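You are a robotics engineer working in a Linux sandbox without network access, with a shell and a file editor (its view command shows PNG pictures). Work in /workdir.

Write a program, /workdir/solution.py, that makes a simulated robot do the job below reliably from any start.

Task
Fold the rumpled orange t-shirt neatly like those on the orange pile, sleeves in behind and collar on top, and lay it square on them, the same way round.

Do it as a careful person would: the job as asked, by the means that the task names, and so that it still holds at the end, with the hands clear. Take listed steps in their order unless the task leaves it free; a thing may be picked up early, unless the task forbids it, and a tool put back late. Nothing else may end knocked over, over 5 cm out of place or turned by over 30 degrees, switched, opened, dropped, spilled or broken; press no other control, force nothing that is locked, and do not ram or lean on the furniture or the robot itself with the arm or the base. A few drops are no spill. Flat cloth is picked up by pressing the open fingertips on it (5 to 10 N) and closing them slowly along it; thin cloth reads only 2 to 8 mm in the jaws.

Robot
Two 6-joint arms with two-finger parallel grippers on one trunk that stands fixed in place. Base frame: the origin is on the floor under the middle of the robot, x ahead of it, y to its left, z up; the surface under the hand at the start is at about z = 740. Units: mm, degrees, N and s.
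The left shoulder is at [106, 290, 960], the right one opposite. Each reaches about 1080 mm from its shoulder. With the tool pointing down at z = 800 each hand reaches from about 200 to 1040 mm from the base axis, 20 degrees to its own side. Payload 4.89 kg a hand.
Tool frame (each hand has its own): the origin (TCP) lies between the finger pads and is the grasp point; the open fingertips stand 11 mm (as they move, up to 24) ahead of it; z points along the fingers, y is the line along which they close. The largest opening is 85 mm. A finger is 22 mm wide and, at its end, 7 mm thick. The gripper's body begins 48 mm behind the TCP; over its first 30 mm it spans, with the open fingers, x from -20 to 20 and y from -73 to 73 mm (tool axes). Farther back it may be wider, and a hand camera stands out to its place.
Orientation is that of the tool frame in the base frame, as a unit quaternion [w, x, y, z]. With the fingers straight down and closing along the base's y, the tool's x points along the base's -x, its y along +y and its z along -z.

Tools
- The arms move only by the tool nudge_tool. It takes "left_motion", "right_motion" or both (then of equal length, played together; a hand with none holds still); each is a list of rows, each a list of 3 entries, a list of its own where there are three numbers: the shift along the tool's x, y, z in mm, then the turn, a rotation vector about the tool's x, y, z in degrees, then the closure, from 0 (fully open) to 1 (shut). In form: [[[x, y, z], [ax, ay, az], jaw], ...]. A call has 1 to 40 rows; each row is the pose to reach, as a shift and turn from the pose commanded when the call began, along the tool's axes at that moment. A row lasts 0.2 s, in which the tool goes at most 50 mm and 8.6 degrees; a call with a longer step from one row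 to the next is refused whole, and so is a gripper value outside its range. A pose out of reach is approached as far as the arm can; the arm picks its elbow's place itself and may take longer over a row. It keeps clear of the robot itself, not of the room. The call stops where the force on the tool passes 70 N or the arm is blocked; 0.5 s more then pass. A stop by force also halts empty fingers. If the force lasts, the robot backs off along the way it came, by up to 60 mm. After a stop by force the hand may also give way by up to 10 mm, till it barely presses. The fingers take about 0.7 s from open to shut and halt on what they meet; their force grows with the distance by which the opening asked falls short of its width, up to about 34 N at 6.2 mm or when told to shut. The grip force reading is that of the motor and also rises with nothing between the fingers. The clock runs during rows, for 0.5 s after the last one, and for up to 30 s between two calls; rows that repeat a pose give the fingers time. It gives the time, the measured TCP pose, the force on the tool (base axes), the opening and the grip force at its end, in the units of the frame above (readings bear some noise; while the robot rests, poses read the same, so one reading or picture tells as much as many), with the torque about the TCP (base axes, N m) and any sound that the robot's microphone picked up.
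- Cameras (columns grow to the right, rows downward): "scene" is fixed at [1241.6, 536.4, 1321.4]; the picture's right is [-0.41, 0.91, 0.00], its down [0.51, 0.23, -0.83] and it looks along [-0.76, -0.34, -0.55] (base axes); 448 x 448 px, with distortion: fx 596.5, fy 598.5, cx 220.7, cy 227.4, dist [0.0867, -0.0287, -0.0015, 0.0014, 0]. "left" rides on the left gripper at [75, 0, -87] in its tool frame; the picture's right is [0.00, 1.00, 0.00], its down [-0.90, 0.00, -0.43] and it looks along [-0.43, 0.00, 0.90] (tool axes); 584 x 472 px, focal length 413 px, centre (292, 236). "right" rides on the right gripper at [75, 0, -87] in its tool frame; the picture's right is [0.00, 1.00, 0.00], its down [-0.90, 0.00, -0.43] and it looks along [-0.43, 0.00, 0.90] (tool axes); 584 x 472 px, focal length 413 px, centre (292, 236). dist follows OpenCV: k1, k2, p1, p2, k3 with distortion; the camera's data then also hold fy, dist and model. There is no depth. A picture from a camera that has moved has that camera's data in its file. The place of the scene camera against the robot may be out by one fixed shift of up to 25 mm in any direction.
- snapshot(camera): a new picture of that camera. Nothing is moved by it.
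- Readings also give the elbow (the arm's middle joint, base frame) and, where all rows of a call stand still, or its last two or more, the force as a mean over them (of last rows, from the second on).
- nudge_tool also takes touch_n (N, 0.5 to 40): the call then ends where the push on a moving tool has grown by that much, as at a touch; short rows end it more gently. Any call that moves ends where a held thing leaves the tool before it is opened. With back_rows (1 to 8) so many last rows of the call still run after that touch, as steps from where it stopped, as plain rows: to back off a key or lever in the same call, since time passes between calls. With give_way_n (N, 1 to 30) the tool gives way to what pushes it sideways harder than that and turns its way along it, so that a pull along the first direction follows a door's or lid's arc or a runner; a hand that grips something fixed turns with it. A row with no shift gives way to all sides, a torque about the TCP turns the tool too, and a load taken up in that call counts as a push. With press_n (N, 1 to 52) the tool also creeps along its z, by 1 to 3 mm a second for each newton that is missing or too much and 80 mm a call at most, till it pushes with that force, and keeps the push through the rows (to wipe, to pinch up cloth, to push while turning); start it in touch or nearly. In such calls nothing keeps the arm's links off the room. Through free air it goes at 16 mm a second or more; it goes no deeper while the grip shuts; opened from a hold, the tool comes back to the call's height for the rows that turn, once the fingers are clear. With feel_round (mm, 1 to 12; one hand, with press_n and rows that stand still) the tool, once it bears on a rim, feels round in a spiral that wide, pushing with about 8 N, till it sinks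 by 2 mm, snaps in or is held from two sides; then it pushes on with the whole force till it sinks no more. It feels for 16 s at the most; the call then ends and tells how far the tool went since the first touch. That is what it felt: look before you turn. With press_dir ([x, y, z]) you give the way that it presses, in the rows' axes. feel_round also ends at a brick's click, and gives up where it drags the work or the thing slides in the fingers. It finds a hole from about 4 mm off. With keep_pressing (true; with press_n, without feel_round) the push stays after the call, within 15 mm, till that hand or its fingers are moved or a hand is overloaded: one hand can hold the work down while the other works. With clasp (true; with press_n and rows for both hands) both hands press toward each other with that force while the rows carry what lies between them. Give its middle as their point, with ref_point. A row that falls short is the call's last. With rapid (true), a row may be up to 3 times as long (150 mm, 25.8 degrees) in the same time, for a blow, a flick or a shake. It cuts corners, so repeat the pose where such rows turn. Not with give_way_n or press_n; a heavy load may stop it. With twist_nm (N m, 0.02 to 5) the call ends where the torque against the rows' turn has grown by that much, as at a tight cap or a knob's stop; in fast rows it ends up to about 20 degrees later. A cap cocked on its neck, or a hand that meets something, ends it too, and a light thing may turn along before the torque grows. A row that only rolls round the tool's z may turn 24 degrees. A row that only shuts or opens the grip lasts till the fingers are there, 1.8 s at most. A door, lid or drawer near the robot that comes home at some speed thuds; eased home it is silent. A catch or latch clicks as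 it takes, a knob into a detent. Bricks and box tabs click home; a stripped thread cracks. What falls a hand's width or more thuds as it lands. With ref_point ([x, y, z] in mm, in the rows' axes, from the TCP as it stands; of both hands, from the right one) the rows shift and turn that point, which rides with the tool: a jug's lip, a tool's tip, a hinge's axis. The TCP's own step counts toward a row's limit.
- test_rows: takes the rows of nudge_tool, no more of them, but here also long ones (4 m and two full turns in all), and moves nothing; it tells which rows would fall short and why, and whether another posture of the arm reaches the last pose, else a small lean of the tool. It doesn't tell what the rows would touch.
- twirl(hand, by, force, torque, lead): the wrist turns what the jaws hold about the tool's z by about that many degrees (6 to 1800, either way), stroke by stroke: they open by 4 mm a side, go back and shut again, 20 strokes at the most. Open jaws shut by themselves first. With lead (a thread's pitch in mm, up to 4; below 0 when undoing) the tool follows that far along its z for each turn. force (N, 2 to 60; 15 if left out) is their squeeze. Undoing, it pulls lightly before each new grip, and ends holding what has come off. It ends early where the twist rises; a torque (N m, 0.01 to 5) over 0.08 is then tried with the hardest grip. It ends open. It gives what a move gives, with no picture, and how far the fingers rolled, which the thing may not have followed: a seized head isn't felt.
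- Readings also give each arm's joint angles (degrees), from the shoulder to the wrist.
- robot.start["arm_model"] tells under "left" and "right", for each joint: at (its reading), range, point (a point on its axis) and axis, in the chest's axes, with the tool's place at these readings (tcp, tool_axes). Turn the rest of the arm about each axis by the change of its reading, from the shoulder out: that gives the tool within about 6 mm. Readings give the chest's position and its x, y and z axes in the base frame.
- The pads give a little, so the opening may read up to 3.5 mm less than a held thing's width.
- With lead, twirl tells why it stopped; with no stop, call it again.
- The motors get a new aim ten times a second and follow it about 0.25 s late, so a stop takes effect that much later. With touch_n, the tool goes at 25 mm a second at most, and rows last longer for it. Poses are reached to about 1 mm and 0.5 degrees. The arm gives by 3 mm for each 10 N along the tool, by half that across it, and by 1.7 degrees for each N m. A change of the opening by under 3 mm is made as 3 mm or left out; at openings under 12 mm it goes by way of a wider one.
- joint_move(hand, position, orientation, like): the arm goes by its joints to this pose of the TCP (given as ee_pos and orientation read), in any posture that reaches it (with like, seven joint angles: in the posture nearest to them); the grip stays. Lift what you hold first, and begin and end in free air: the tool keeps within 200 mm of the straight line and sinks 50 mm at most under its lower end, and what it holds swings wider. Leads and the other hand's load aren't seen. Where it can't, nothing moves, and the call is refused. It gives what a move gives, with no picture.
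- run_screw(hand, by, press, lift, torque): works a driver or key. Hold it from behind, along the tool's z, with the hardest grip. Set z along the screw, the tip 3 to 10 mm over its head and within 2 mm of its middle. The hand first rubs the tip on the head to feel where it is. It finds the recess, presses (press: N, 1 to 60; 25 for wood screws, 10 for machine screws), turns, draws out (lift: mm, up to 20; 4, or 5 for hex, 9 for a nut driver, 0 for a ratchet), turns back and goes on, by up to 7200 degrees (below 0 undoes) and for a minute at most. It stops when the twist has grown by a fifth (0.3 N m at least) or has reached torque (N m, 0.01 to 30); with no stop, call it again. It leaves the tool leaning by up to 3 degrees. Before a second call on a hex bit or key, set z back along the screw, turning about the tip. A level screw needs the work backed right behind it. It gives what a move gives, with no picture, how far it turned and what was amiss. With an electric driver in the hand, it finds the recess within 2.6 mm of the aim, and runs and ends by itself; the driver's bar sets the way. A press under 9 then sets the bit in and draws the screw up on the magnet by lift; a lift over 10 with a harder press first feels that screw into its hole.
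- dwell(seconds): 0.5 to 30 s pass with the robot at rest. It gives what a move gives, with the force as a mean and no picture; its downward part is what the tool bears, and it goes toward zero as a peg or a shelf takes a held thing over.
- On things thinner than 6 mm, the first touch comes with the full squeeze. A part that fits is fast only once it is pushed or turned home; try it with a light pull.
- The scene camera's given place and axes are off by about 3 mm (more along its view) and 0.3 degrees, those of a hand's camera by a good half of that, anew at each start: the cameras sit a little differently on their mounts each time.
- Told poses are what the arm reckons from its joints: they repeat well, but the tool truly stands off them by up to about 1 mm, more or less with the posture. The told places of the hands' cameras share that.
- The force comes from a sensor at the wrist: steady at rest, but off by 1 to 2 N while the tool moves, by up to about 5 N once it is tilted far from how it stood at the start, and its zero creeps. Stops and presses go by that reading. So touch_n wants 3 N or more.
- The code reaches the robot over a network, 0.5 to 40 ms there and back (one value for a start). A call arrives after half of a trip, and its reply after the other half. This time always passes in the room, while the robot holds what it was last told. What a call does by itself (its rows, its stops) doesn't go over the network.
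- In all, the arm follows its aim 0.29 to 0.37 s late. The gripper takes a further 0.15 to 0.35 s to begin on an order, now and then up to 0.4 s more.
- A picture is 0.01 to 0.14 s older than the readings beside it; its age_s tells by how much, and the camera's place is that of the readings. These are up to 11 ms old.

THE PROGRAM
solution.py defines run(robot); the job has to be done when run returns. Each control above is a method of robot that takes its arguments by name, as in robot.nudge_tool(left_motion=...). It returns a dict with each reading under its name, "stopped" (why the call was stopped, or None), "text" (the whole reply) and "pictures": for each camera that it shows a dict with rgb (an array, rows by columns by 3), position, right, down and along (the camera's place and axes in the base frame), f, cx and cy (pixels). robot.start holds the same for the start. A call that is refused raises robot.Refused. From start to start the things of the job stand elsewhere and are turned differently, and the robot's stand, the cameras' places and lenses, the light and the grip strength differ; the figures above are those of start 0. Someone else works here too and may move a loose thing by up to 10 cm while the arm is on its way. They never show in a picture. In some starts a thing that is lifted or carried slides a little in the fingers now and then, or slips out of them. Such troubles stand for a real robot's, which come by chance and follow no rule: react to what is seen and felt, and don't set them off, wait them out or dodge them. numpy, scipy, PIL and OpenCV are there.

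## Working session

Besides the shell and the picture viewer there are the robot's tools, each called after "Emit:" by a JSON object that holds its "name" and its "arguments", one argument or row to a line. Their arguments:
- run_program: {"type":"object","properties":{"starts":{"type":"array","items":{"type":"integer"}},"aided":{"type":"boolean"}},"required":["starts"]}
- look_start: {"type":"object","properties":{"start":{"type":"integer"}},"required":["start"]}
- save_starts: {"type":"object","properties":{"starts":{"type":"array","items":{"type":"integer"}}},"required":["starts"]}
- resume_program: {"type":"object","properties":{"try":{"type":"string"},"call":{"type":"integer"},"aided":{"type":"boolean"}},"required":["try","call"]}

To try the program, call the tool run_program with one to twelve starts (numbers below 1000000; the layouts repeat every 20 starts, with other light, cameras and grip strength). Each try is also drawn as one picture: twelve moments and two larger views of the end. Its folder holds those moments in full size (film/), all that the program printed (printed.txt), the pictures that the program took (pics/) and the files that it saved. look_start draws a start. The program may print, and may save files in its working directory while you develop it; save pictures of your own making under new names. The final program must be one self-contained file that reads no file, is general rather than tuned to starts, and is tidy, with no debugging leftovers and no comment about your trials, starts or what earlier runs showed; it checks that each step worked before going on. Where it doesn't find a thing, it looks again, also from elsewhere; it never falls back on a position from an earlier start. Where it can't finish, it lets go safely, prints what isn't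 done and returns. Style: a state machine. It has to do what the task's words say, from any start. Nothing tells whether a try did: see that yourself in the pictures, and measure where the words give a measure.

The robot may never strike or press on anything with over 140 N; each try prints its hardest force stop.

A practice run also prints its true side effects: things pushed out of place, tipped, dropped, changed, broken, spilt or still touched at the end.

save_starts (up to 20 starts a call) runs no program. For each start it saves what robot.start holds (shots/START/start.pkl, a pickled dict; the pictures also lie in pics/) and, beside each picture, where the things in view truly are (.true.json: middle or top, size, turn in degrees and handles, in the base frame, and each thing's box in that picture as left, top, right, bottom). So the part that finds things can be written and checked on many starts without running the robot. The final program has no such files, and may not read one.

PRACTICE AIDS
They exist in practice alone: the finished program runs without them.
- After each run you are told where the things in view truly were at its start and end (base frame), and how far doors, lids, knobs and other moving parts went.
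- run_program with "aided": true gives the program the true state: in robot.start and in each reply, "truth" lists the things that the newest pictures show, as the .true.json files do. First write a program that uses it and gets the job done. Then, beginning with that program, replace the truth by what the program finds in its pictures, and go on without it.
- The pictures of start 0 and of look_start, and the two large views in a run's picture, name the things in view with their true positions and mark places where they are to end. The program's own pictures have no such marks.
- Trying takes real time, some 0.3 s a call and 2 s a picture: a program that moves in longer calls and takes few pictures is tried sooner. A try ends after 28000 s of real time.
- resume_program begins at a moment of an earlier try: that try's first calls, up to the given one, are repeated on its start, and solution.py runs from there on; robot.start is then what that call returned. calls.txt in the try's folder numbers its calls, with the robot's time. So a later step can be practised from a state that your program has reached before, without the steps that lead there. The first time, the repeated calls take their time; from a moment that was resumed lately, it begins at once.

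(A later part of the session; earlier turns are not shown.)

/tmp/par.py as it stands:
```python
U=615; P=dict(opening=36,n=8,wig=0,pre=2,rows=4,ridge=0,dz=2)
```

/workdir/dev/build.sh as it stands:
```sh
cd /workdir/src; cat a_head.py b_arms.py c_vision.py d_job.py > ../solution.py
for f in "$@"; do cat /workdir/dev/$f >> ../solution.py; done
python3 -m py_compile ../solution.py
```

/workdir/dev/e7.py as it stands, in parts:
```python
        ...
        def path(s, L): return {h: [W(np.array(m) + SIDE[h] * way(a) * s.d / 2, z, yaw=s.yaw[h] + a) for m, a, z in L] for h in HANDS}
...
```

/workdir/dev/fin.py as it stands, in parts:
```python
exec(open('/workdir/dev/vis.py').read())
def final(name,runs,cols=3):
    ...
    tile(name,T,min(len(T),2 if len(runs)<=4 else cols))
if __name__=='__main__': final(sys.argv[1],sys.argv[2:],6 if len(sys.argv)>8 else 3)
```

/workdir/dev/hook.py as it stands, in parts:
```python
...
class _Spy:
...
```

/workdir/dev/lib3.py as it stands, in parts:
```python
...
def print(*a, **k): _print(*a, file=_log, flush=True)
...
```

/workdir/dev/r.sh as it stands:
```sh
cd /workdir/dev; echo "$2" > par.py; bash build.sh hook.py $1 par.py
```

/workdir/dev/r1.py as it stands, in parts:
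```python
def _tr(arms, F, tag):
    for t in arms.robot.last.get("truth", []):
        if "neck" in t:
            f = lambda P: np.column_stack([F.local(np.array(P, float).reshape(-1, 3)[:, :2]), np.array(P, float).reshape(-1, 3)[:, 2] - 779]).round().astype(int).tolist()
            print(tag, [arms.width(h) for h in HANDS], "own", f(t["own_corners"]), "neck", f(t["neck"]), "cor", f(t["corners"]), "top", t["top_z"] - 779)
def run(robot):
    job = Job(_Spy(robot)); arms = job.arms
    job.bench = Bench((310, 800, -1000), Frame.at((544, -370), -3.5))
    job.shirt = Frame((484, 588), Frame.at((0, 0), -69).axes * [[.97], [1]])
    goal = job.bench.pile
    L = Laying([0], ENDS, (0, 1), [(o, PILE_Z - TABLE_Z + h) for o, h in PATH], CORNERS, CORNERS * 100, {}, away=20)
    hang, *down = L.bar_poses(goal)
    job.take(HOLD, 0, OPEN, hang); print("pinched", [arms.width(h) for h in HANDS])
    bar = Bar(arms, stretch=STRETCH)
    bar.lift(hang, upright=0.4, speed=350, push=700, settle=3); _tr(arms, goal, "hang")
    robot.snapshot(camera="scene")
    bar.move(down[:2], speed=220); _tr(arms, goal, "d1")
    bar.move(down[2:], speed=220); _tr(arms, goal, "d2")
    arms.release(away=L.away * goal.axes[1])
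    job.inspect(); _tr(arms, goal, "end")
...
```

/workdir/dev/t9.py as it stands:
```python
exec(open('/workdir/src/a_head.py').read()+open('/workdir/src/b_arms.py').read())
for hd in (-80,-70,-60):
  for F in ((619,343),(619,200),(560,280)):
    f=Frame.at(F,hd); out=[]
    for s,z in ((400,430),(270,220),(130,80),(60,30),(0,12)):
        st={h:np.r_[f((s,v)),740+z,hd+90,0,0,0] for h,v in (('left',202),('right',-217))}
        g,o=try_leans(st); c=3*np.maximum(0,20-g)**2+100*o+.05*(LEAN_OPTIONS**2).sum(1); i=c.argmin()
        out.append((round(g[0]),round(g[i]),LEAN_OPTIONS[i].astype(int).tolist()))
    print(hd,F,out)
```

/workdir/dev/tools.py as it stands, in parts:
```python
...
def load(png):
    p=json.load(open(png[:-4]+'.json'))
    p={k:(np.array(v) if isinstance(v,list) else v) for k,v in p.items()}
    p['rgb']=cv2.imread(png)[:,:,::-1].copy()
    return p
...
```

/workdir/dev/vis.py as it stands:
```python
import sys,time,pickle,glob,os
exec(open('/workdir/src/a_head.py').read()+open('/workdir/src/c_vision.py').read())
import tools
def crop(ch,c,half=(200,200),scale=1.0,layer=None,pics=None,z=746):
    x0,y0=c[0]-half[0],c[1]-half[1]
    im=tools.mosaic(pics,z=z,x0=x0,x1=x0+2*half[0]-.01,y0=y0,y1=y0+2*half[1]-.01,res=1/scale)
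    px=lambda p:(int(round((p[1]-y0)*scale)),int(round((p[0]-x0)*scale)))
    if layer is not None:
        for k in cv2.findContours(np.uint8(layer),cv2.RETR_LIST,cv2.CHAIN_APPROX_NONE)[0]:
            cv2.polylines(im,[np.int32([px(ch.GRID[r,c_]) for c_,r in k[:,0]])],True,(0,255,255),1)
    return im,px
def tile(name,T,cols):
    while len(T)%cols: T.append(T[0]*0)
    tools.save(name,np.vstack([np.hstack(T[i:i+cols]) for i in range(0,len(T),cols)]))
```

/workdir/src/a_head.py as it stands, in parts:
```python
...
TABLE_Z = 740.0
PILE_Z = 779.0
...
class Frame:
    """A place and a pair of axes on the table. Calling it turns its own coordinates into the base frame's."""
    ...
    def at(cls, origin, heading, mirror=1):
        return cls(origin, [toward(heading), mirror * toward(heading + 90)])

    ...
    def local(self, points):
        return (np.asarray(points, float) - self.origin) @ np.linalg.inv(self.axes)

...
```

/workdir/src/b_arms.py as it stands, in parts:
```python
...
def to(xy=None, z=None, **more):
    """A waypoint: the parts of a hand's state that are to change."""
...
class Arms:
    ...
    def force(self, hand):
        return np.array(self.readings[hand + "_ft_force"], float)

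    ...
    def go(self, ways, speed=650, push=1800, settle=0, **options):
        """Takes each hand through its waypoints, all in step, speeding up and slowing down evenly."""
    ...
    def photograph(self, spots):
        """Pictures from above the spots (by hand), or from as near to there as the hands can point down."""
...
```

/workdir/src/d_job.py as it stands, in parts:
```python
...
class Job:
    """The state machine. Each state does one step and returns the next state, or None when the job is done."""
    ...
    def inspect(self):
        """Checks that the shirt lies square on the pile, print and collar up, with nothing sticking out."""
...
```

View /workdir/pics/f.png

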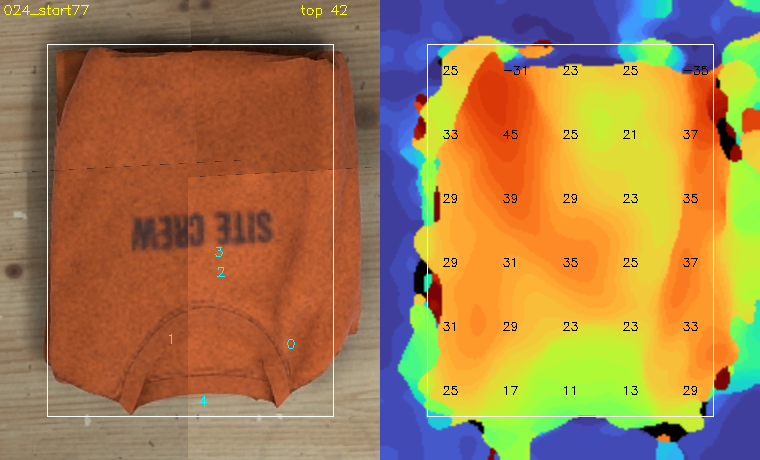

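View /workdir/pics/s.png

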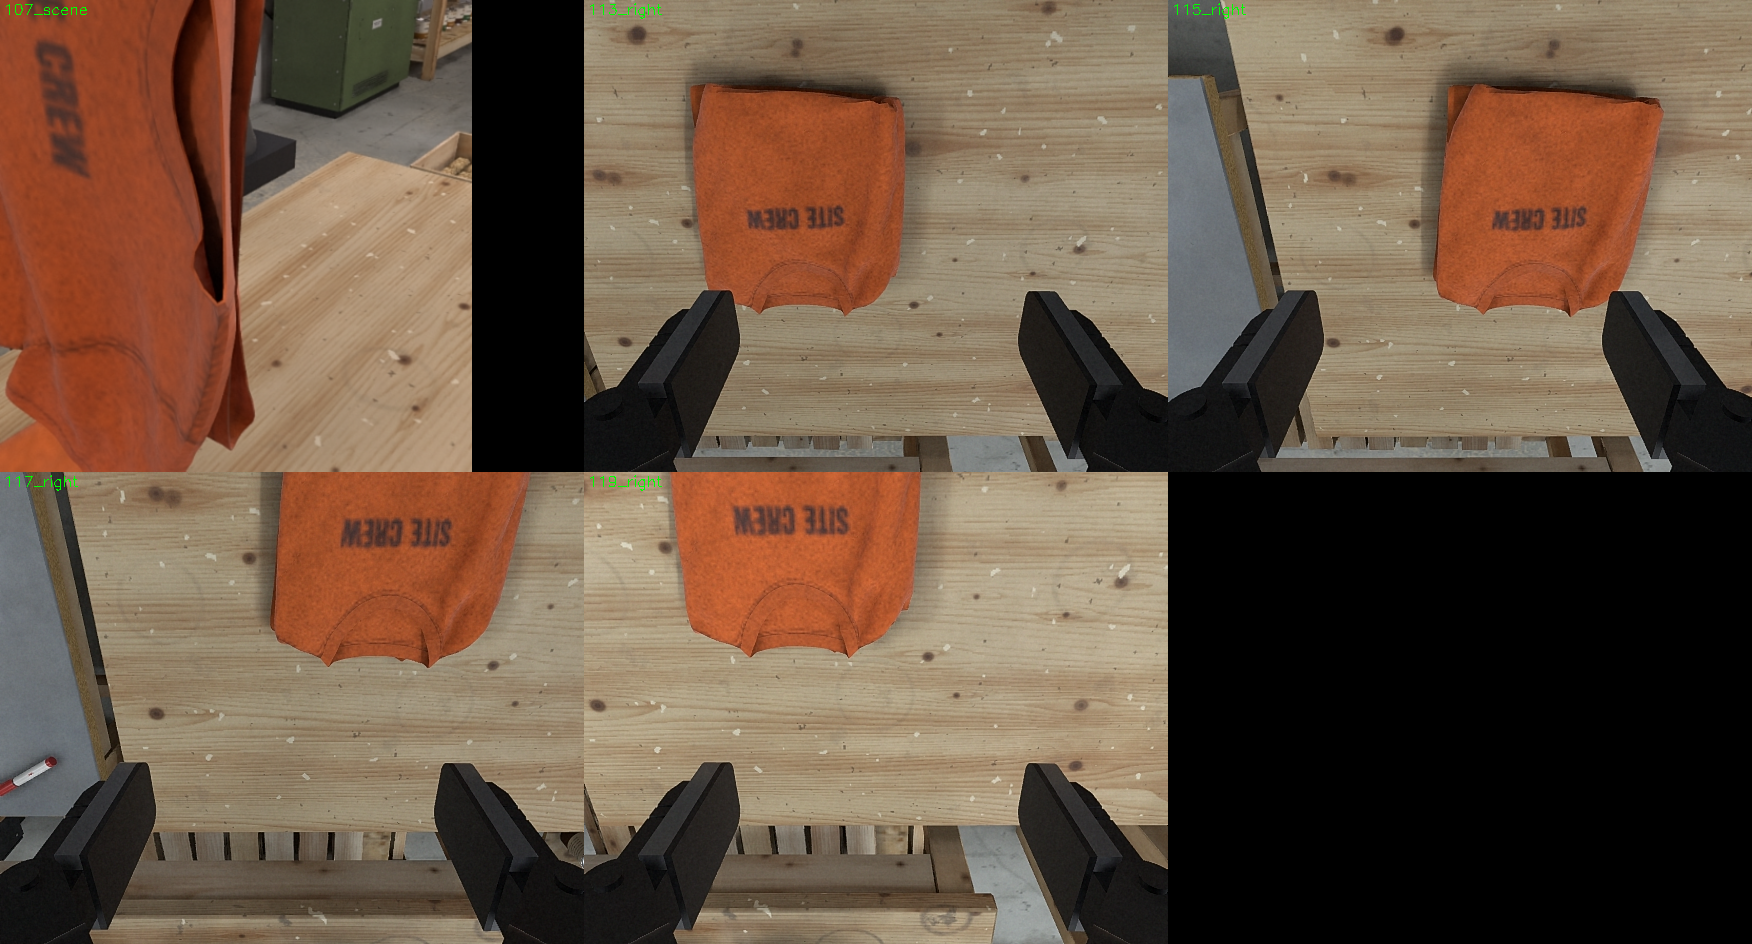

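```bash
cd /workdir/dev; cat >> r1.py <<'E'
PATS = []
_run0 = run
def run(robot):
    global _job
    _run0(robot)
    if PATS:
        job = _job; arms = job.arms; pile = job.bench.pile
        for s, t, yaw in PATS:
            arms.go({"right": [to(pile((s, t)), PILE_Z + 80, yaw=pile.heading + yaw, opening=60)]})
            arms.go({"right": [to(z=PILE_Z + 12)]}, speed=100, push=600, settle=2); print("pat", arms.force("right"))
            arms.go({"right": [to(z=PILE_Z + 80)]}, speed=200); _tr(arms, pile, "pat")
        job.inspect(); _tr(arms, pile, "end")
E
sed -i 's/    job = Job(_Spy(robot)); arms = job.arms/    global _job; job = _job = Job(_Spy(robot)); arms = job.arms/' r1.py
bash r.sh r1.py 'HOLD = {"left": (335, 130), "right": (612, 130)}; ENDS = {"left": (-171, 0), "right": (111, 0)}
PATH = [(70, 520), (65, 470), (-143, 274), (-85, 242), (48, 112), (103, 16)]
PATS=[(-140,-75,90),(-130,110,90)]'
```

```text
(no output)
```

Emit:
{"name": "resume_program", "arguments": {
  "try": "019_start77",
  "call": 80,
  "aided": true
}}

```text
start 77: the program ran to its end; ended at 182 s after 31 calls; force stops 0; side effects: none; picture: runs/025_start77/film.png
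truly, at the start (base frame, mm): orange t-shirt middle [628.0, -61.0, 781.0], its own corners (two of the hem, then the upper outer ends) [[521.0, 33.0, 742.0], [636.0, -45.0, 741.0], [519.0, -98.0, 743.0], [596.0, 39.0, 741.0]], the middle of its top edge [753.0, -125.0, 749.0], 13% lying open; folded orange t-shirt middle [545.0, -388.0, 769.0], turned -93.0 degrees
truly, at the end (base frame, mm): orange t-shirt middle [531.0, -367.0, 793.0], its own corners (two of the hem, then the upper outer ends) [[686.0, -325.0, 781.0], [682.0, -409.0, 781.0], [580.0, -334.0, 784.0], [559.0, -357.0, 794.0]], the middle of its top edge [706.0, -373.0, 781.0], 26% lying open
pinched [6.5, 6.8]
hang [6.1, 6.5] own [[145, 85, 422], [137, 77, 175], [32, 44, 62], [17, 133, 353]] neck [[154, 49, 417]] cor [[-169, 102, 428], [-159, 27, 172], [176, 36, 343], [148, 92, 446]] top 540.0
d1 [6.1, 6.8] own [[147, -122, 176], [139, -31, 2], [34, 39, 1], [16, -76, 106]] neck [[153, -163, 173]] cor [[-92, 5, 11], [-176, -155, 230], [170, -174, 96], [139, -31, 2]] top 294.0
d2 [6.1, 6.8] own [[139, 54, 1], [140, -31, 2], [34, 39, 5], [14, 15, 15]] neck [[160, 10, 7]] cor [[-180, 114, 7], [-160, -125, 28], [151, -129, 6], [150, 110, 14]] top 46.0
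end [83.3, 83.6] own [[139, 54, 2], [140, -31, 2], [34, 38, 5], [14, 14, 15]] neck [[162, 7, 2]] cor [[-177, 111, 5], [-160, -126, 27], [151, -129, 5], [145, 125, 12]] top 45.0
pat [0.2 0.5 2.2]
pat [83.3, 59.2] own [[139, 54, 2], [140, -31, 2], [34, 38, 5], [14, 14, 15]] neck [[162, 7, 2]] cor [[-177, 111, 5], [-160, -127, 25], [151, -129, 5], [145, 125, 12]] top 42.0
pat [-0.3  0.3  2.3]
pat [83.3, 59.2] own [[139, 54, 2], [140, -31, 2], [34, 38, 5], [14, 14, 15]] neck [[162, 7, 2]] cor [[-176, 112, 6], [-160, -127, 25], [151, -129, 5], [145, 126, 12]] top 42.0
end [83.3, 83.6] own [[139, 54, 2], [140, -31, 2], [34, 38, 5], [14, 14, 15]] neck [[162, 7, 2]] cor [[-176, 112, 6], [-160, -127, 25], [151, -129, 5], [145, 126, 12]] top 42.0
```

```bash
cd /workdir/dev; mkdir -p ../runs/025a; cp ../runs/025_start77/look1_inspect.pkl ../runs/025a/; python3 fin.py f 025a 025_start77
```

```text
(no output)
```

View /workdir/pics/f.png

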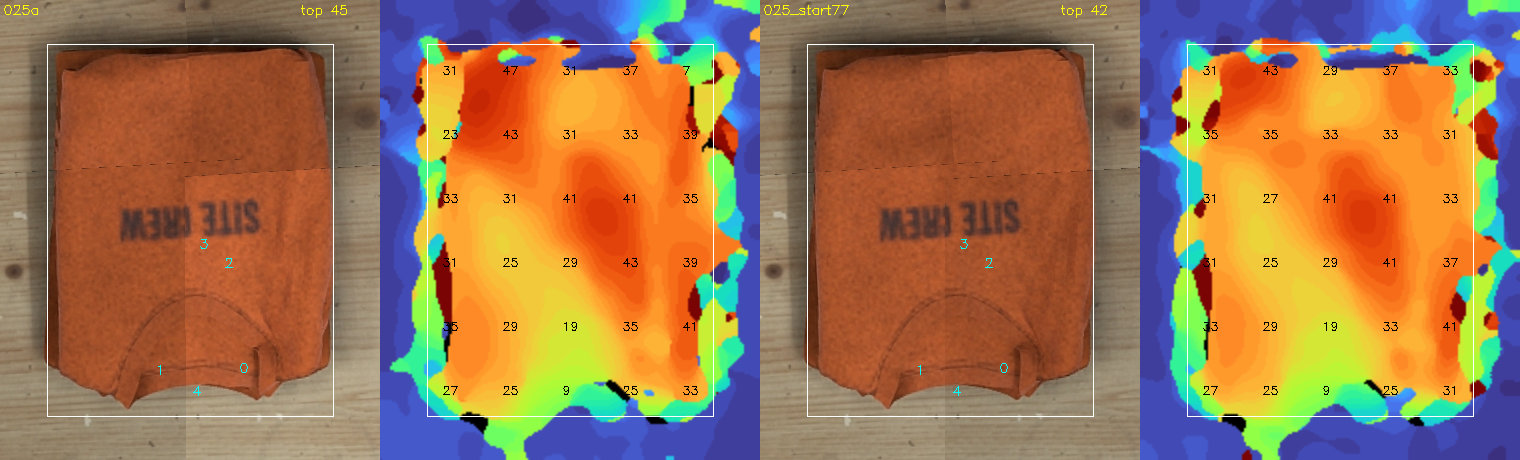

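```bash
cd /workdir/dev; cut -c1-190 ../runs/019_start66/log.txt | grep -v "find_pile\|   pile\|look ->\|unfold ->"; echo; cut -c1-190 ../runs/019_start69/log.txt | grep -v "find_pile\|   pile\|look ->\|unfold ->" | head -48
```

```text
     fit pile 0.86
#12 [7s 24r] survey -> make_room l:[400, 525, 1260, 0, 0, 0] w85.2 r:[400, -635, 1260, 0, 0, 0] w85.2
#12 [7s 30r] make_room -> judge l:[400, 525, 1260, 0, 0, 0] w85.2 r:[400, -635, 1260, 0, 0, 0] w85.2
     fit halved 0.22
     fit flat 0.11
     fit spread 0.33
#12 [7s 35r] judge -> unfold l:[400, 525, 1260, 0, 0, 0] w85.2 r:[400, -635, 1260, 0, 0, 0] w85.2
   truth [495, 207] [[571, 326], [483, 222], [611, 201], [497, 313]] [393, 113] [[405, 288], [575, 328], [578, 129], [388, 118]] 0.13 881.0
#16 [22s 102r]   pinch  l:[436, 64, 760, -27, 0, 0] w4.4 r:[420, -450, 1100, 0, 0, 0] w85.2
#24 [40s 320r]   pinch  l:[502, 709, 876, -27, 0, 0] w4.0 r:[489, 93, 760, 0, 0, 0] w6.8
#25 [43s 362r]   lift 616 l:[855, 525, 1246, -30, 0, 0] w4.0 r:[801, -89, 1246, -4, 0, 0] w6.8
#30 [48s 407r]   pull_taut 726 l:[860, 585, 1246, -30, 0, 0] w4.4 r:[796, -149, 1246, -4, 0, 0] w7.2
#32 [54s 477r]   release  l:[402, 620, 822, -30, 0, 0] w40.4 r:[338, -104, 822, -4, 0, 0] w40.0
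     fit halved 0.67
     fit flat 0.34
     fit spread 0.64
#40 [60s 491r] judge -> unfold l:[420, 450, 1100, 0, 0, 0] w85.2 r:[619, -307, 1260, 0, 0, 0] w85.2
   truth [434, 92] [[8, 225], [445, 276], [717, 0], [537, 327]] [663, -25] [[-1, 222], [620, -174], [714, 25], [11, 231]] 0.46 777.0
#44 [71s 560r]   pinch  l:[328, -114, 760, -122, 0, 0] w6.8 r:[420, -564, 1100, 0, 0, 0] w85.2
#52 [88s 768r]   pinch  l:[502, 709, 876, -112, 0, 0] w6.4 r:[490, 121, 760, 0, 0, 0] w5.6
#53 [91s 800r]   lift 589 l:[854, 523, 1246, -116, 0, 0] w6.0 r:[803, -63, 1246, -4, 0, 0] w5.6
#57 [94s 839r]   pull_taut 675 l:[858, 571, 1246, -116, 0, 0] w6.4 r:[798, -111, 1246, -4, 0, 0] w5.6
#59 [101s 936r]   release  l:[399, 606, 822, -111, 0, 0] w40.4 r:[341, -66, 822, -4, 0, 0] w40.4
     fit halved 0.57
     fit flat 0.41
     fit spread 0.56
#67 [107s 954r] judge -> unfold l:[420, 450, 1100, 0, 0, 0] w85.2 r:[619, -305, 1260, 0, 0, 0] w85.2
   truth [328, 144] [[713, 35], [516, 342], [50, 221], [431, 247]] [95, 152] [[11, 38], [686, -8], [530, 325], [42, 248]] 0.48 786.0
#70 [116s 1009r]   pinch  l:[348, -83, 743, -110, 0, 0] w3.2 r:[420, -532, 1100, 0, 0, 0] w85.2
#78 [134s 1186r]   pinch  l:[502, 709, 876, -110, 0, 0] w2.0 r:[506, 132, 760, 0, 0, 0] w4.0
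#79 [137s 1217r]   lift 577 l:[853, 517, 1246, -115, 0, 0] w2.0 r:[803, -57, 1246, -6, 0, 0] w3.6
#83 [141s 1240r]   pull_taut 663 l:[858, 565, 1246, -115, 0, 0] w2.0 r:[799, -105, 1246, -6, 0, 0] w4.0
#85 [146s 1285r]   release  l:[399, 600, 822, -112, 0, 0] w40.0 r:[341, -60, 822, -6, 0, 0] w40.0
     fit halved 0.6
     fit flat 0.4
     fit spread 0.75
     print [513.  -2.]
#93 [152s 1299r] judge -> flatten l:[420, 450, 1100, 0, 0, 0] w85.2 r:[619, -305, 1260, 0, 0, 0] w85.2
   frame [219. 449.] -45 [1.01 1.  ] 1
   truth [398, 39] [[53, 263], [435, 159], [540, -264], [511, 334]] [643, 4] [[29, 239], [432, -294], [657, -83], [498, 358]] 0.66 795.0
   stopped stopped in row 13 (left hand): the force on the tool passed its limit at 70 N (the readings are from after the stop); the commanded pose is now the measured one
#96 [162s 1335r] flatten TROUBLE stopped in row 13 (left hand): the force on the tool passed its limit at 70 N (the readings are from after the stop); the commanded pose is now the measured 
#96 [162s 1335r] recover -> survey l:[383, 600, 740, 135, 0, 0] w0.0 r:[782, 205, 745, 10, 0, 0] w4.0
     fit pile 0.86
#108 [170s 1368r] survey -> make_room l:[400, 525, 1260, 0, 0, 0] w85.2 r:[400, -635, 1260, 0, 0, 0] w85.2
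#108 [170s 1369r] make_room -> judge l:[400, 525, 1260, 0, 0, 0] w85.2 r:[400, -635, 1260, 0, 0, 0] w85.2
     fit halved 0.67
     fit flat 0.36
     fit spread 0.64
#108 [170s 1371r] judge -> unfold l:[400, 525, 1260, 0, 0, 0] w85.2 r:[400, -635, 1260, 0, 0, 0] w85.2
   truth [417, 84] [[31, 230], [427, 214], [626, -178], [535, 325]] [637, 134] [[13, 213], [524, -230], [682, 74], [518, 345]] 0.6 809.0
#111 [184s 1415r]   pinch  l:[335, -65, 744, -133, 0, 0] w3.6 r:[420, -513, 1100, 0, 0, 0] w85.2
#119 [201s 1604r]   pinch  l:[502, 709, 876, -112, 0, 0] w3.2 r:[454, 162, 760, 0, 0, 0] w6.4
#120 [204s 1640r]   lift 549 l:[852, 491, 1246, -112, 0, 0] w3.2 r:[804, -55, 1246, 0, 0, 0] w4.4
#123 [207s 1666r]   pull_taut 611 l:[855, 527, 1246, -112, 0, 0] w3.2 r:[801, -91, 1246, 0, 0, 0] w4.4
#125 [213s 1725r]   release  l:[397, 562, 822, -112, 0, 0] w40.0 r:[343, -46, 822, 0, 0, 0] w40.4
     fit halved 0.54
     fit flat 0.44
     fit spread 0.75
     print None
#133 [219s 1739r] judge -> unfold l:[420, 450, 1100, 0, 0, 0] w83.6 r:[619, -307, 1260, 0, 0, 0] w85.2
   truth [403, 38] [[109, 229], [496, 138], [383, -204], [529, 337]] [651, 4] [[413, -305], [80, 217], [509, 357], [660, -69]] 0.58 773.0
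#136 [229s 1792r]   pinch  l:[343, -68, 743, -123, 0, 0] w4.0 r:[420, -518, 1100, 0, 0, 0] w85.2
#144 [247s 2043r]   pinch  l:[502, 709, 876, -112, 0, 0] w3.6 r:[503, 55, 760, 0, 0, 0] w2.8
#145 [250s 2090r]   lift 654 l:[857, 543, 1246, -117, 0, 0] w3.6 r:[800, -108, 1246, -5, 0, 0] w2.8
#148 [253s 2117r]   pull_taut 716 l:[860, 579, 1246, -117, 0, 0] w3.6 r:[797, -143, 1246, -5, 0, 0] w2.8
#150 [258s 2186r]   release  l:[401, 614, 822, -110, 0, 0] w39.6 r:[339, -98, 822, -5, 0, 0] w40.0
     fit halved 0.68
     fit flat 0.55
     fit spread 0.82
     print None
#158 [264s 2200r] judge -> flatten l:[420, 450, 1100, 0, 0, 0] w85.2 r:[619, -305, 1260, 0, 0, 0] w85.2
   frame [570. 526.] -118 [1.01 1.  ] -1
   truth [312, 80] [[-37, -184], [22, 224], [515, 347], [293, 208]] [626, 90] [[-33, -204], [665, 72], [497, 363], [21, 237]] 0.6 770.0
dev stop at flatten
#158 [264s 2200r] put_pile_back -> None l:[420, 450, 1100, 0, 0, 0] w85.2 r:[619, -305, 1260, 0, 0, 0] w85.2

     fit pile 0.94
#12 [7s 20r] survey -> make_room l:[400, 552, 1260, 0, 0, 0] w85.1 r:[400, -608, 1260, 0, 0, 0] w85.1
#12 [7s 26r] make_room -> judge l:[400, 552, 1260, 0, 0, 0] w85.1 r:[400, -608, 1260, 0, 0, 0] w85.1
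     fit halved 0.27
     fit flat 0.15
     fit spread 0.33
#12 [7s 33r] judge -> unfold l:[400, 552, 1260, 0, 0, 0] w85.1 r:[400, -608, 1260, 0, 0, 0] w85.1
   truth [492, 205] [[567, 324], [479, 219], [607, 200], [493, 309]] [392, 109] [[410, 294], [570, 326], [575, 127], [386, 113]] 0.13 881.0
#15 [21s 90r]   pinch  l:[652, 19, 742, -29, 0, 0] w3.7 r:[420, -450, 1100, 0, 0, 0] w85.1
#23 [38s 318r]   pinch  l:[622, 659, 876, -29, 0, 0] w3.7 r:[619, 58, 760, 0, 0, 0] w4.8
#24 [41s 358r]   lift 601 l:[952, 403, 1246, -44, 0, 0] w3.7 r:[797, -177, 1246, -15, 0, 0] w4.8
#29 [46s 399r]   pull_taut 711 l:[968, 461, 1246, -44, 0, 0] w3.7 r:[781, -235, 1246, -15, 0, 0] w5.3
#31 [51s 458r]   release  l:[522, 575, 822, -44, 0, 0] w40.5 r:[338, -111, 822, -15, 0, 0] w40.0
     fit halved 0.69
     fit flat 0.4
     fit spread 0.85
     print None
#39 [56s 478r] judge -> flatten l:[420, 450, 1100, 0, 0, 0] w84.9 r:[599, -387, 1260, 0, 0, 0] w85.1
   frame [311. 530.] -75 [1.01 0.99] -1
   truth [439, 96] [[26, 233], [450, 191], [727, -23], [530, 327]] [675, 5] [[17, 228], [646, -115], [731, 1], [41, 238]] 0.44 781.0
#42 [66s 524r]   pinch  l:[525, 583, 740, 105, 0, 0] w2.3 r:[677, 47, 743, 105, 0, 0] w3.2
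#43 [69s 566r]   lift 565 l:[911, 607, 1380, 89, 0, 0] w2.3 r:[911, 42, 1380, 89, 0, 0] w2.3
#45 [75s 628r]   release  l:[431, 607, 822, 89, 0, 0] w40.5 r:[431, 42, 822, 89, 0, 0] w40.7
#45 [75s 628r] flatten -> look l:[431, 607, 822, 89, 0, 0] w40.5 r:[431, 42, 822, 89, 0, 0] w40.7
     fit halved 0.5
     fit flat 0.92
     print None
#53 [81s 643r] judge -> flatten l:[420, 450, 1100, 0, 0, 0] w85.1 r:[597, -386, 1260, 0, 0, 0] w85.1
   frame [660. 591.] -90 [0.96 0.98] -1
   truth [365, -3] [[-1, -222], [4, 214], [534, 94], [563, -115]] [660, -15] [[-2, 240], [-4, -239], [610, -229], [601, 214]] 0.82 770.0
#59 [96s 755r]   pinch  l:[879, 572, 742, 90, 0, 0] w3.7 r:[879, 45, 744, 51, 0, 0] w3.9
#60 [99s 785r]   lift 535 l:[911, 592, 1380, 90, 0, 0] w3.7 r:[911, 57, 1380, 51, 0, 0] w3.9
#62 [105s 835r]   release  l:[431, 592, 822, 90, 0, 0] w40.5 r:[431, 57, 822, 51, 0, 0] w40.0
#62 [105s 835r] flatten -> look l:[431, 592, 822, 90, 0, 0] w40.5 r:[431, 57, 822, 51, 0, 0] w40.0
     fit halved 0.5
     fit flat 0.93
     print [525.  50.]
#70 [111s 851r] judge -> halve l:[420, 450, 1100, 0, 0, 0] w84.9 r:[597, -386, 1260, 0, 0, 0] w85.1
   frame [633. 611.] -88 [0.95 1.  ] 1
   truth [373, 9] [[0, 195], [-1, -203], [537, -121], [498, 259]] [657, -10] [[-1, 241], [-3, -232], [612, -217], [571, 238]] 0.84 782.0
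#74 [123s 965r]   pinch  l:[845, 311, 760, 2, 0, 0] w2.8 r:[430, 285, 760, 2, 0, 0] w4.4
#75 [126s 1034r]   lift 421 l:[925, -56, 1170, 8, 10, 0] w2.8 r:[510, -129, 1170, 8, 0, 10] w4.4
#77 [132s 1122r]   release  l:[852, 358, 822, 8, 0, 0] w40.5 r:[437, 285, 822, 8, 0, 0] w40.5
#77 [132s 1122r] halve -> look l:[852, 358, 822, 8, 0, 0] w40.5 r:[437, 285, 822, 8, 0, 0] w40.5
     fit halved 0.88
     print [514.  50.]
#85 [138s 1134r] judge -> stack l:[420, 450, 1100, 0, 0, 0] w84.9 r:[597, -386, 1260, 0, 0, 0] w85.1
   frame [597. 615.] -80 [0.97 0.99] 1
```

View /workdir/pics/l19.png

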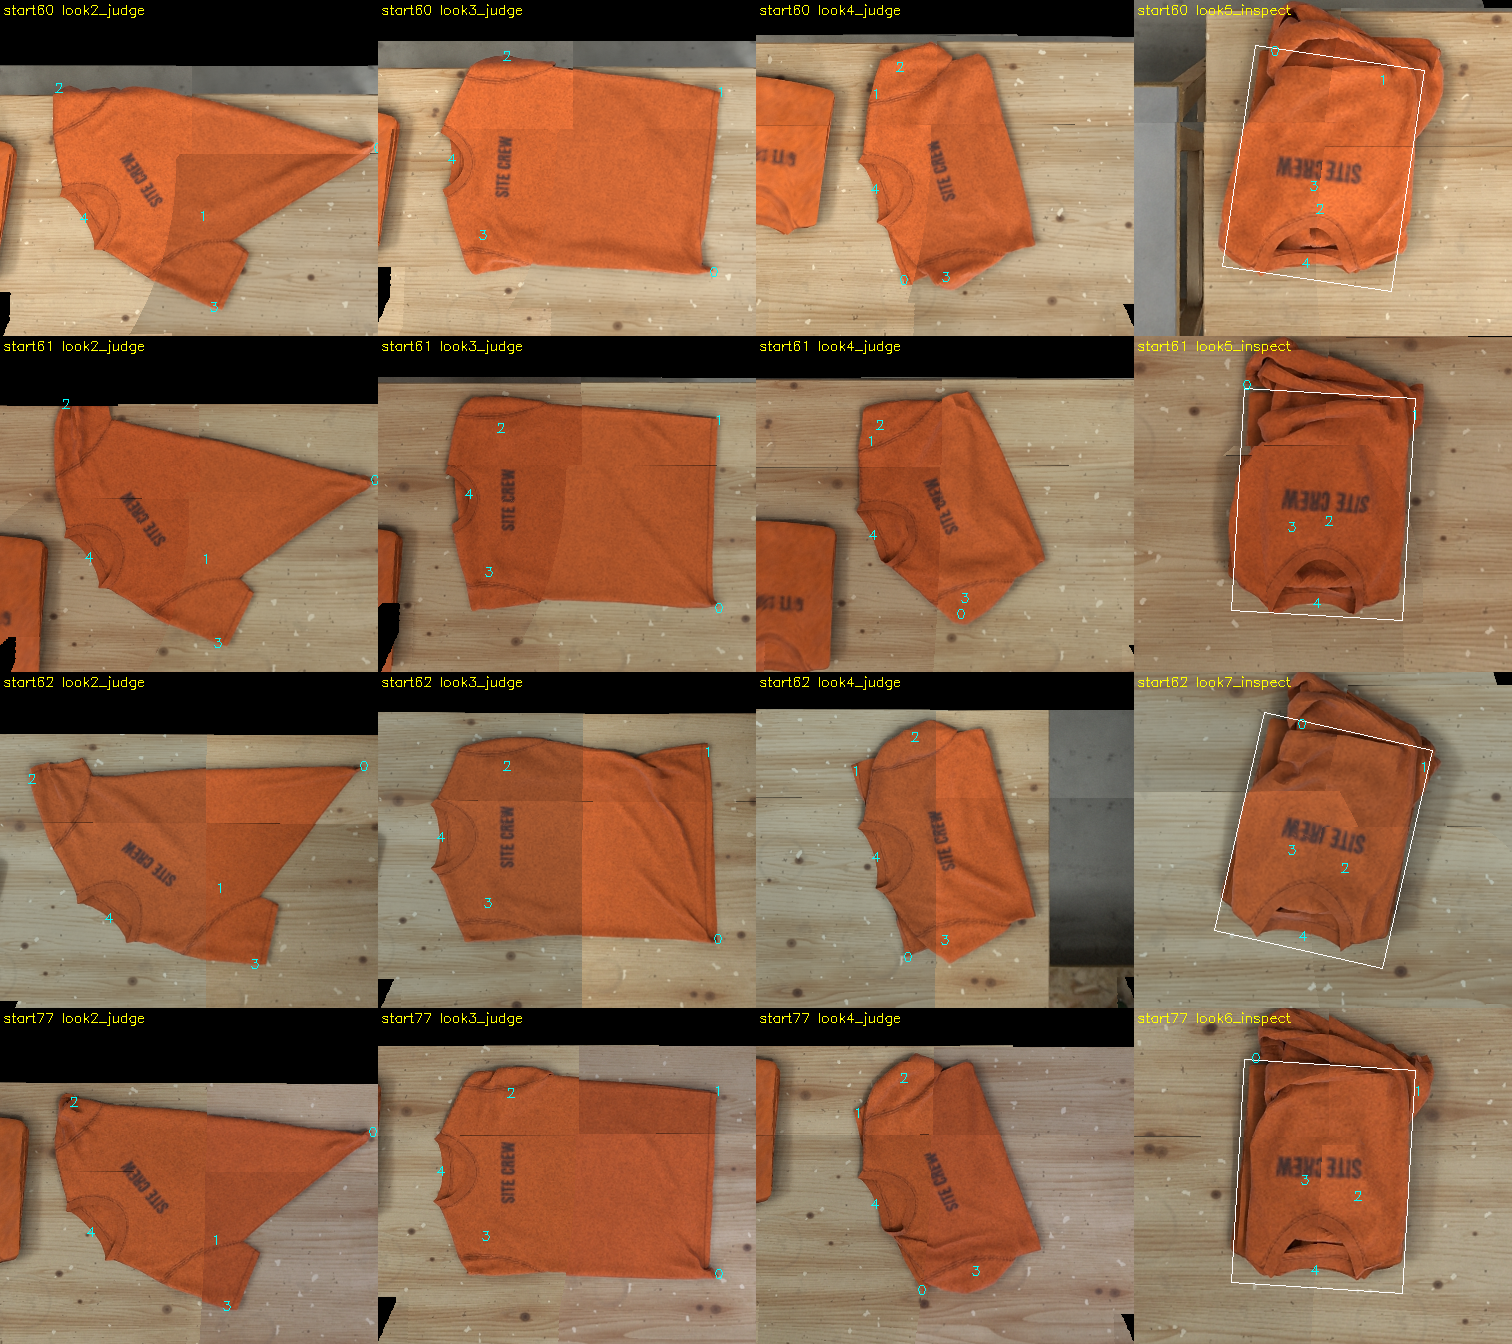

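```bash
cd /workdir/dev; ls ../runs/019_start66/pics | grep png | tr '\n' ' '; echo; head -30 ../runs/019_start66/calls.txt | cut -c1-150; cat ../runs/019_start66/pics/$(ls ../runs/019_start66/pics | grep json | sed -n 12p)
```

```text
000_left.png 000_right.png 000_scene.png 002_left.png 003_right.png 005_left.png 006_right.png 009_left.png 010_right.png 012_left.png 013_right.png 024_right.png 041_left.png 042_right.png 045_left.png 046_right.png 048_right.png 059_right.png 076_left.png 077_right.png 079_left.png 080_right.png 082_right.png 091_right.png 107_left.png 108_right.png 110_left.png 111_right.png 113_right.png 119_left.png 120_right.png 123_left.png 124_right.png 126_left.png 127_right.png 129_left.png 130_right.png 139_right.png 153_left.png 154_right.png 156_left.png 157_right.png 159_right.png 168_right.png 181_left.png 182_right.png 184_left.png 185_right.png 188_right.png 
1 1.9 s nudge_tool
2 1.9 s snapshot
3 1.9 s snapshot
4 3.7 s nudge_tool
5 3.7 s snapshot
6 3.7 s snapshot
7 5.6 s nudge_tool
8 5.6 s snapshot
9 5.6 s snapshot
10 7.3 s nudge_tool
11 7.3 s snapshot
12 7.3 s snapshot
13 16.7 s nudge_tool
14 18.0 s nudge_tool
15 21.2 s nudge_tool
16 22.5 s nudge_tool
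17 26.1 s nudge_tool
18 29.5 s nudge_tool
19 31.8 s nudge_tool
20 31.8 s snapshot
21 33.9 s nudge_tool
22 35.2 s nudge_tool
23 38.5 s nudge_tool
24 39.7 s nudge_tool
25 43.2 s nudge_tool
26 44.2 s nudge_tool
27 45.1 s nudge_tool
28 46.0 s nudge_tool
29 46.9 s nudge_tool
30 47.8 s nudge_tool
{"position": [366.5, 102.8, 1370.1], "right": [-0.0012, 1.0, -0.0009], "down": [0.9032, 0.0015, 0.4292], "along": [0.4292, -0.0003, -0.9032], "f": 413.4, "cx": 292.0, "cy": 236.0, "age_s": 0.05}
```

```bash
cd /workdir/dev; cat > tails.py <<'E'
exec(open('/workdir/dev/vis.py').read())
import re
def tails(name,runs,cols=6):
    T=[]
    for r in runs:
        log=open(f'/workdir/runs/{r}/log.txt').read()
        spots=[(int(m[1]),int(m[2]),m[3]) for m in re.finditer(r"pinch  l:\[\d+, -?\d+, 876.*? r:\[(\d+), (-?\d+).*w([\d.]+)",log)]
        fs=sorted(glob.glob(f'/workdir/runs/{r}/pics/*_right.png')); n=lambda f:int(os.path.basename(f)[:3])
        lone=[f for i,f in enumerate(fs) if i and n(f)-n(fs[i-1])>6 and not os.path.exists(f'/workdir/runs/{r}/pics/{n(f)-1:03d}_left.png')]
        for f,(x,y,w) in zip(lone,spots):
            im,px=crop(None,(x,y+90),(140,150),1.0,None,[tools.load(f)])
            cv2.circle(im,px((x,y)),3,(0,255,255),1); cv2.putText(im,f'{r[4:]} w{w}',(3,14),0,.45,(255,255,0)); T.append(im)
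    tile(name,T,cols)
if __name__=='__main__': tails(sys.argv[1],sys.argv[2:],5)
E
python3 tails.py t 019_start60 019_start61 019_start62 019_start77 019_start69 019_start66
```

```text
(no output)
```

View /workdir/pics/t.png

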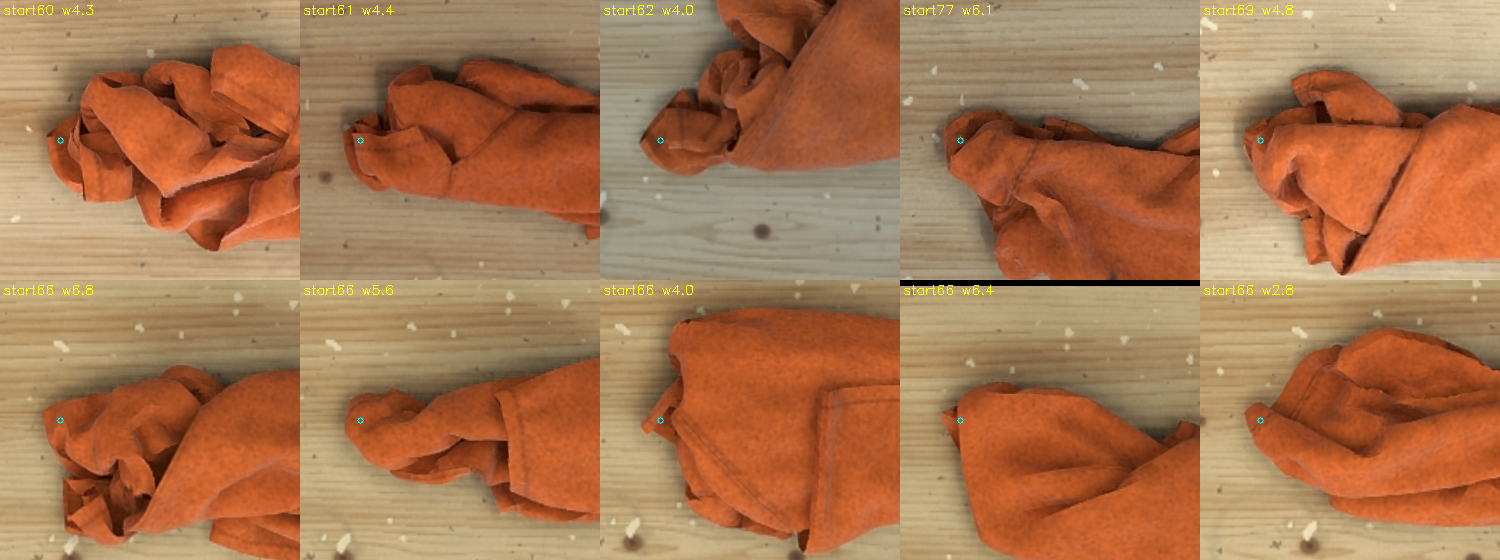

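```bash
cd /workdir/dev; ls -d ../runs/01[1-8]* | tr '\n' ' '; echo; grep -n "def stage\|def unfold\|def trail\|def first\|def " t9.py lib3.py | head -60; for r in 016_start12 017* 018_start34; do for d in ../runs/$r; do echo $d; head -12 $d/printed.txt | cut -c1-200; done; done 2>/dev/null | head -70
```

```text
../runs/011_start10 ../runs/011_start13 ../runs/011_start17 ../runs/011_start18 ../runs/011_start19 ../runs/011_start6 ../runs/012_start10 ../runs/012_start13 ../runs/012_start17 ../runs/012_start18 ../runs/012_start19 ../runs/012_start6 ../runs/013_start13 ../runs/013_start14 ../runs/013_start16 ../runs/013_start2 ../runs/014_start13 ../runs/014_start17 ../runs/014_start18 ../runs/014_start6 ../runs/015_start10 ../runs/015_start13 ../runs/015_start17 ../runs/015_start18 ../runs/015_start19 ../runs/015_start6 ../runs/016_start12 ../runs/016_start13 ../runs/016_start17 ../runs/016_start19 ../runs/016_start5 ../runs/016_start8 ../runs/017_start20 ../runs/017_start21 ../runs/017_start22 ../runs/017_start23 ../runs/017_start24 ../runs/017_start25 ../runs/017_start26 ../runs/017_start27 ../runs/017_start28 ../runs/017_start29 ../runs/017_start30 ../runs/017_start31 ../runs/018_start32 ../runs/018_start33 ../runs/018_start34 ../runs/018_start35 ../runs/018_start36 ../runs/018_start37 ../runs/018_start38 ../runs/018_start39 ../runs/018_start40 ../runs/018_start42 ../runs/018_start46 ../runs/018_start58 
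lib3.py:4:def print(*a, **k): _print(*a, file=_log, flush=True)
lib3.py:14:def unit(v):
lib3.py:16:def ang(u): return float(np.degrees(np.arctan2(u[1], u[0])))
lib3.py:17:def way(a): return np.array([np.cos(np.radians(a)), np.sin(np.radians(a))])
lib3.py:18:def wrap(a, m=360): return (a + m / 2) % m - m / 2
lib3.py:19:def tip(w): return 24.0 - 57 * (1 - np.sqrt(1 - (max(w / 2 - 6, 0) / 57) ** 2))
lib3.py:20:def q2m(q): return Rot.from_quat([q[1], q[2], q[3], q[0]]).as_matrix()
lib3.py:22:def posture(hand, p):
lib3.py:34:def dot(a, b): return (a * b).sum(-1)
lib3.py:35:def wrist(hand, p, z):
lib3.py:44:def tool_poses(hand, S):
lib3.py:59:def links(hand, S):
lib3.py:67:def gap(CL, CR):
lib3.py:72:def keep_apart(paths):
lib3.py:99:def W(xy=None, z=None, **k):
lib3.py:105:    def __init__(s, robot):
lib3.py:110:    def sync(s, h):
lib3.py:117:    def take(s, r):
lib3.py:122:    def pos(s, h): return s.st[h][:3].copy()
lib3.py:123:    def xy(s, h): return s.st[h][:2].copy()
lib3.py:124:    def force(s, h): return np.array(s.r[h + "_ft_force"], float)
lib3.py:125:    def say(s, tag):
lib3.py:127:    def play(s, states, **kw):
lib3.py:145:    def go(s, left=None, right=None, speed=450, acc=1200, hold=0, **kw):
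lib3.py:165:    def snap(s, cam): return s.take(s.robot.snapshot(camera=cam))["pictures"][cam]
lib3.py:166:    def shirt(s):
lib3.py:169:    def truth(s):
lib3.py:172:    def level_yaw(s, h, xy, yaw, w):
lib3.py:177:    def pinch(s, spots, w=35, n=7, z=TZ, over=70, look=False):
lib3.py:187:    def release(s, hands, away=None, w=40, up=70):
lib3.py:195:    def held(s, *hands):
lib3.py:198:    def view(s, h, x, y, z=1260):
lib3.py:203:    def survey(s, tag, yc, xs=(450, 680), dy=200):
lib3.py:210:    def stretch(s, dmax, lim=1.2, step=24):
lib3.py:221:def run(robot):
lib3.py:227:def rigid(A, B):
../runs/016_start12
Traceback (most recent call last):
  File "solution.py", line 223, in run
    try: job(b)
         ~~~^^^
  File "solution.py", line 253, in job
    (cx, cy, _), yaw, _ = P()[0]; B = way(yaw + 180); c = np.array([cx + 8, cy])
                          ~~~^^^
IndexError: list index out of range
../runs/017_start20
sim 6.9 real 17
../runs/017_start21
sim 7.3 real 17
../runs/017_start22
sim 7.2 real 18
../runs/017_start23
sim 7.0 real 20
../runs/017_start24
sim 7.5 real 18
../runs/017_start25
sim 7.4 real 19
../runs/017_start26
sim 7.1 real 21
../runs/017_start27
sim 7.1 real 18
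../runs/017_start28
sim 6.8 real 19
../runs/017_start29
sim 7.3 real 17
../runs/017_start30
sim 7.8 real 19
../runs/017_start31
sim 7.3 real 19
../runs/018_start34
sim 7.2 real 18
```

View /workdir/pics/tails.png

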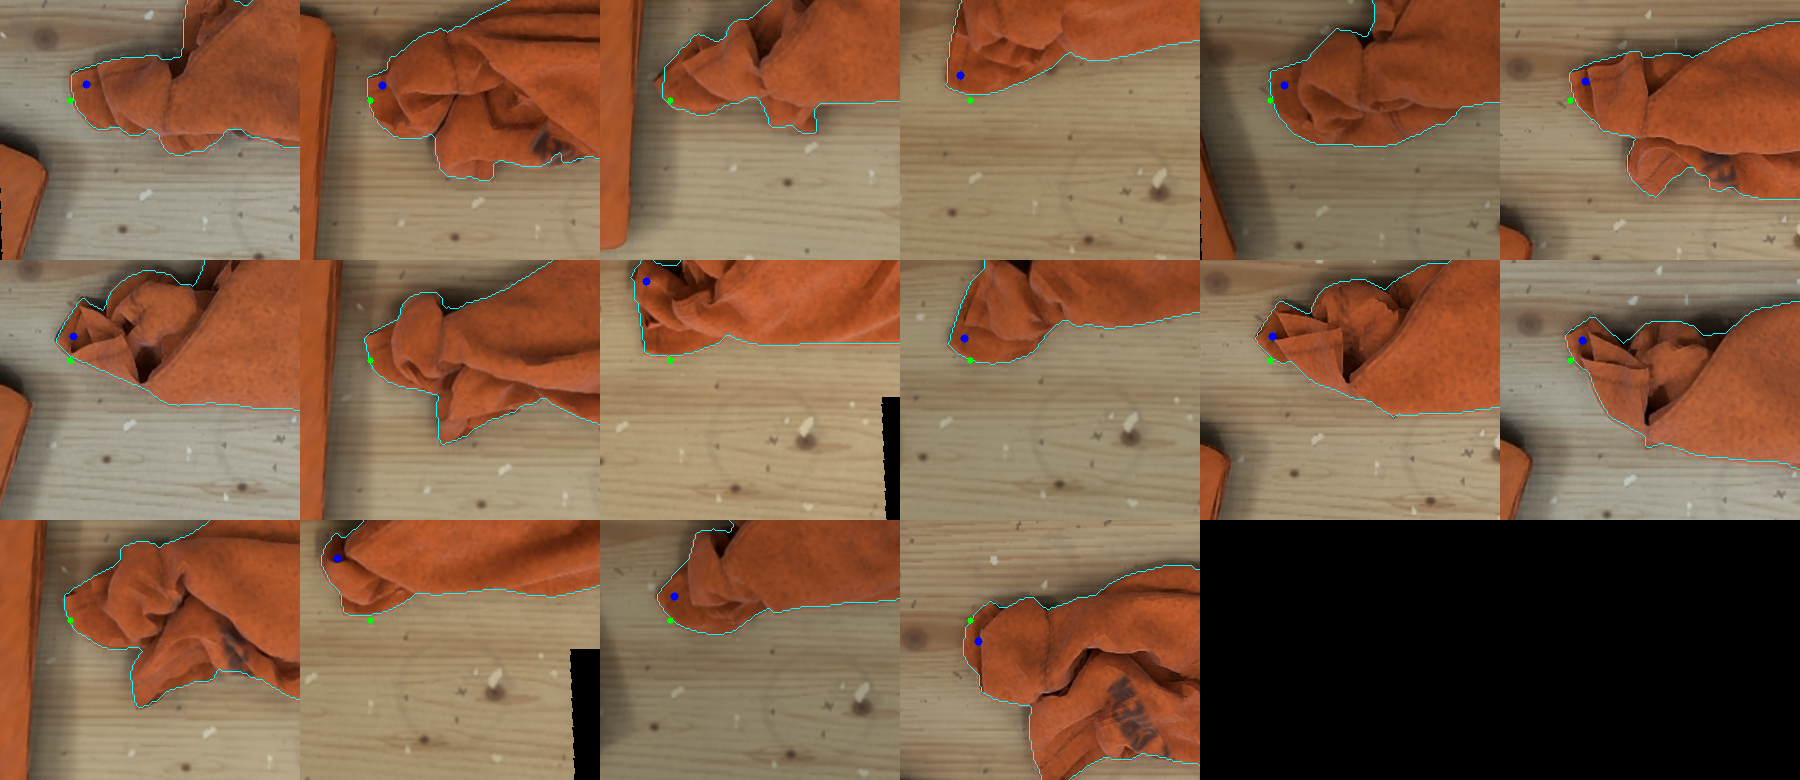

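```bash
cd /workdir/dev; cat > r2.py <<'E'

def _tr(arms, F, tag):
    for t in arms.robot.last.get("truth", []):
        if "neck" in t:
            f = lambda P: np.column_stack([F.local(np.array(P, float).reshape(-1, 3)[:, :2]), np.array(P, float).reshape(-1, 3)[:, 2] - 740]).round().astype(int).tolist()
            print(tag, "hand", f(arms.state["left"][:3]), "own", f(t["own_corners"]), "neck", f(t["neck"]))
def run(robot):
    job = Job(_Spy(robot)); arms = job.arms; arms.holding = {"left"}; arms.state["left"][6] = 0
    F = Frame.at((502, 42), 90); _tr(arms, F, "hang")
    for path, speed in PATHS:
        arms.go({"left": [to(F((o, 0)), TABLE_Z + h) for o, h in path]}, speed, 1200); _tr(arms, F, "went")
        if path[-1][1] < 200:
            arms.photograph({"right": F((VIEW, 60))}); _tr(arms, F, "seen")
VIEW = 60
E
bash r.sh r2.py 'PATHS=[([(-40,790)],300),([(160,660),(700,136)],400)]; VIEW=80'
```

```text
(no output)
```

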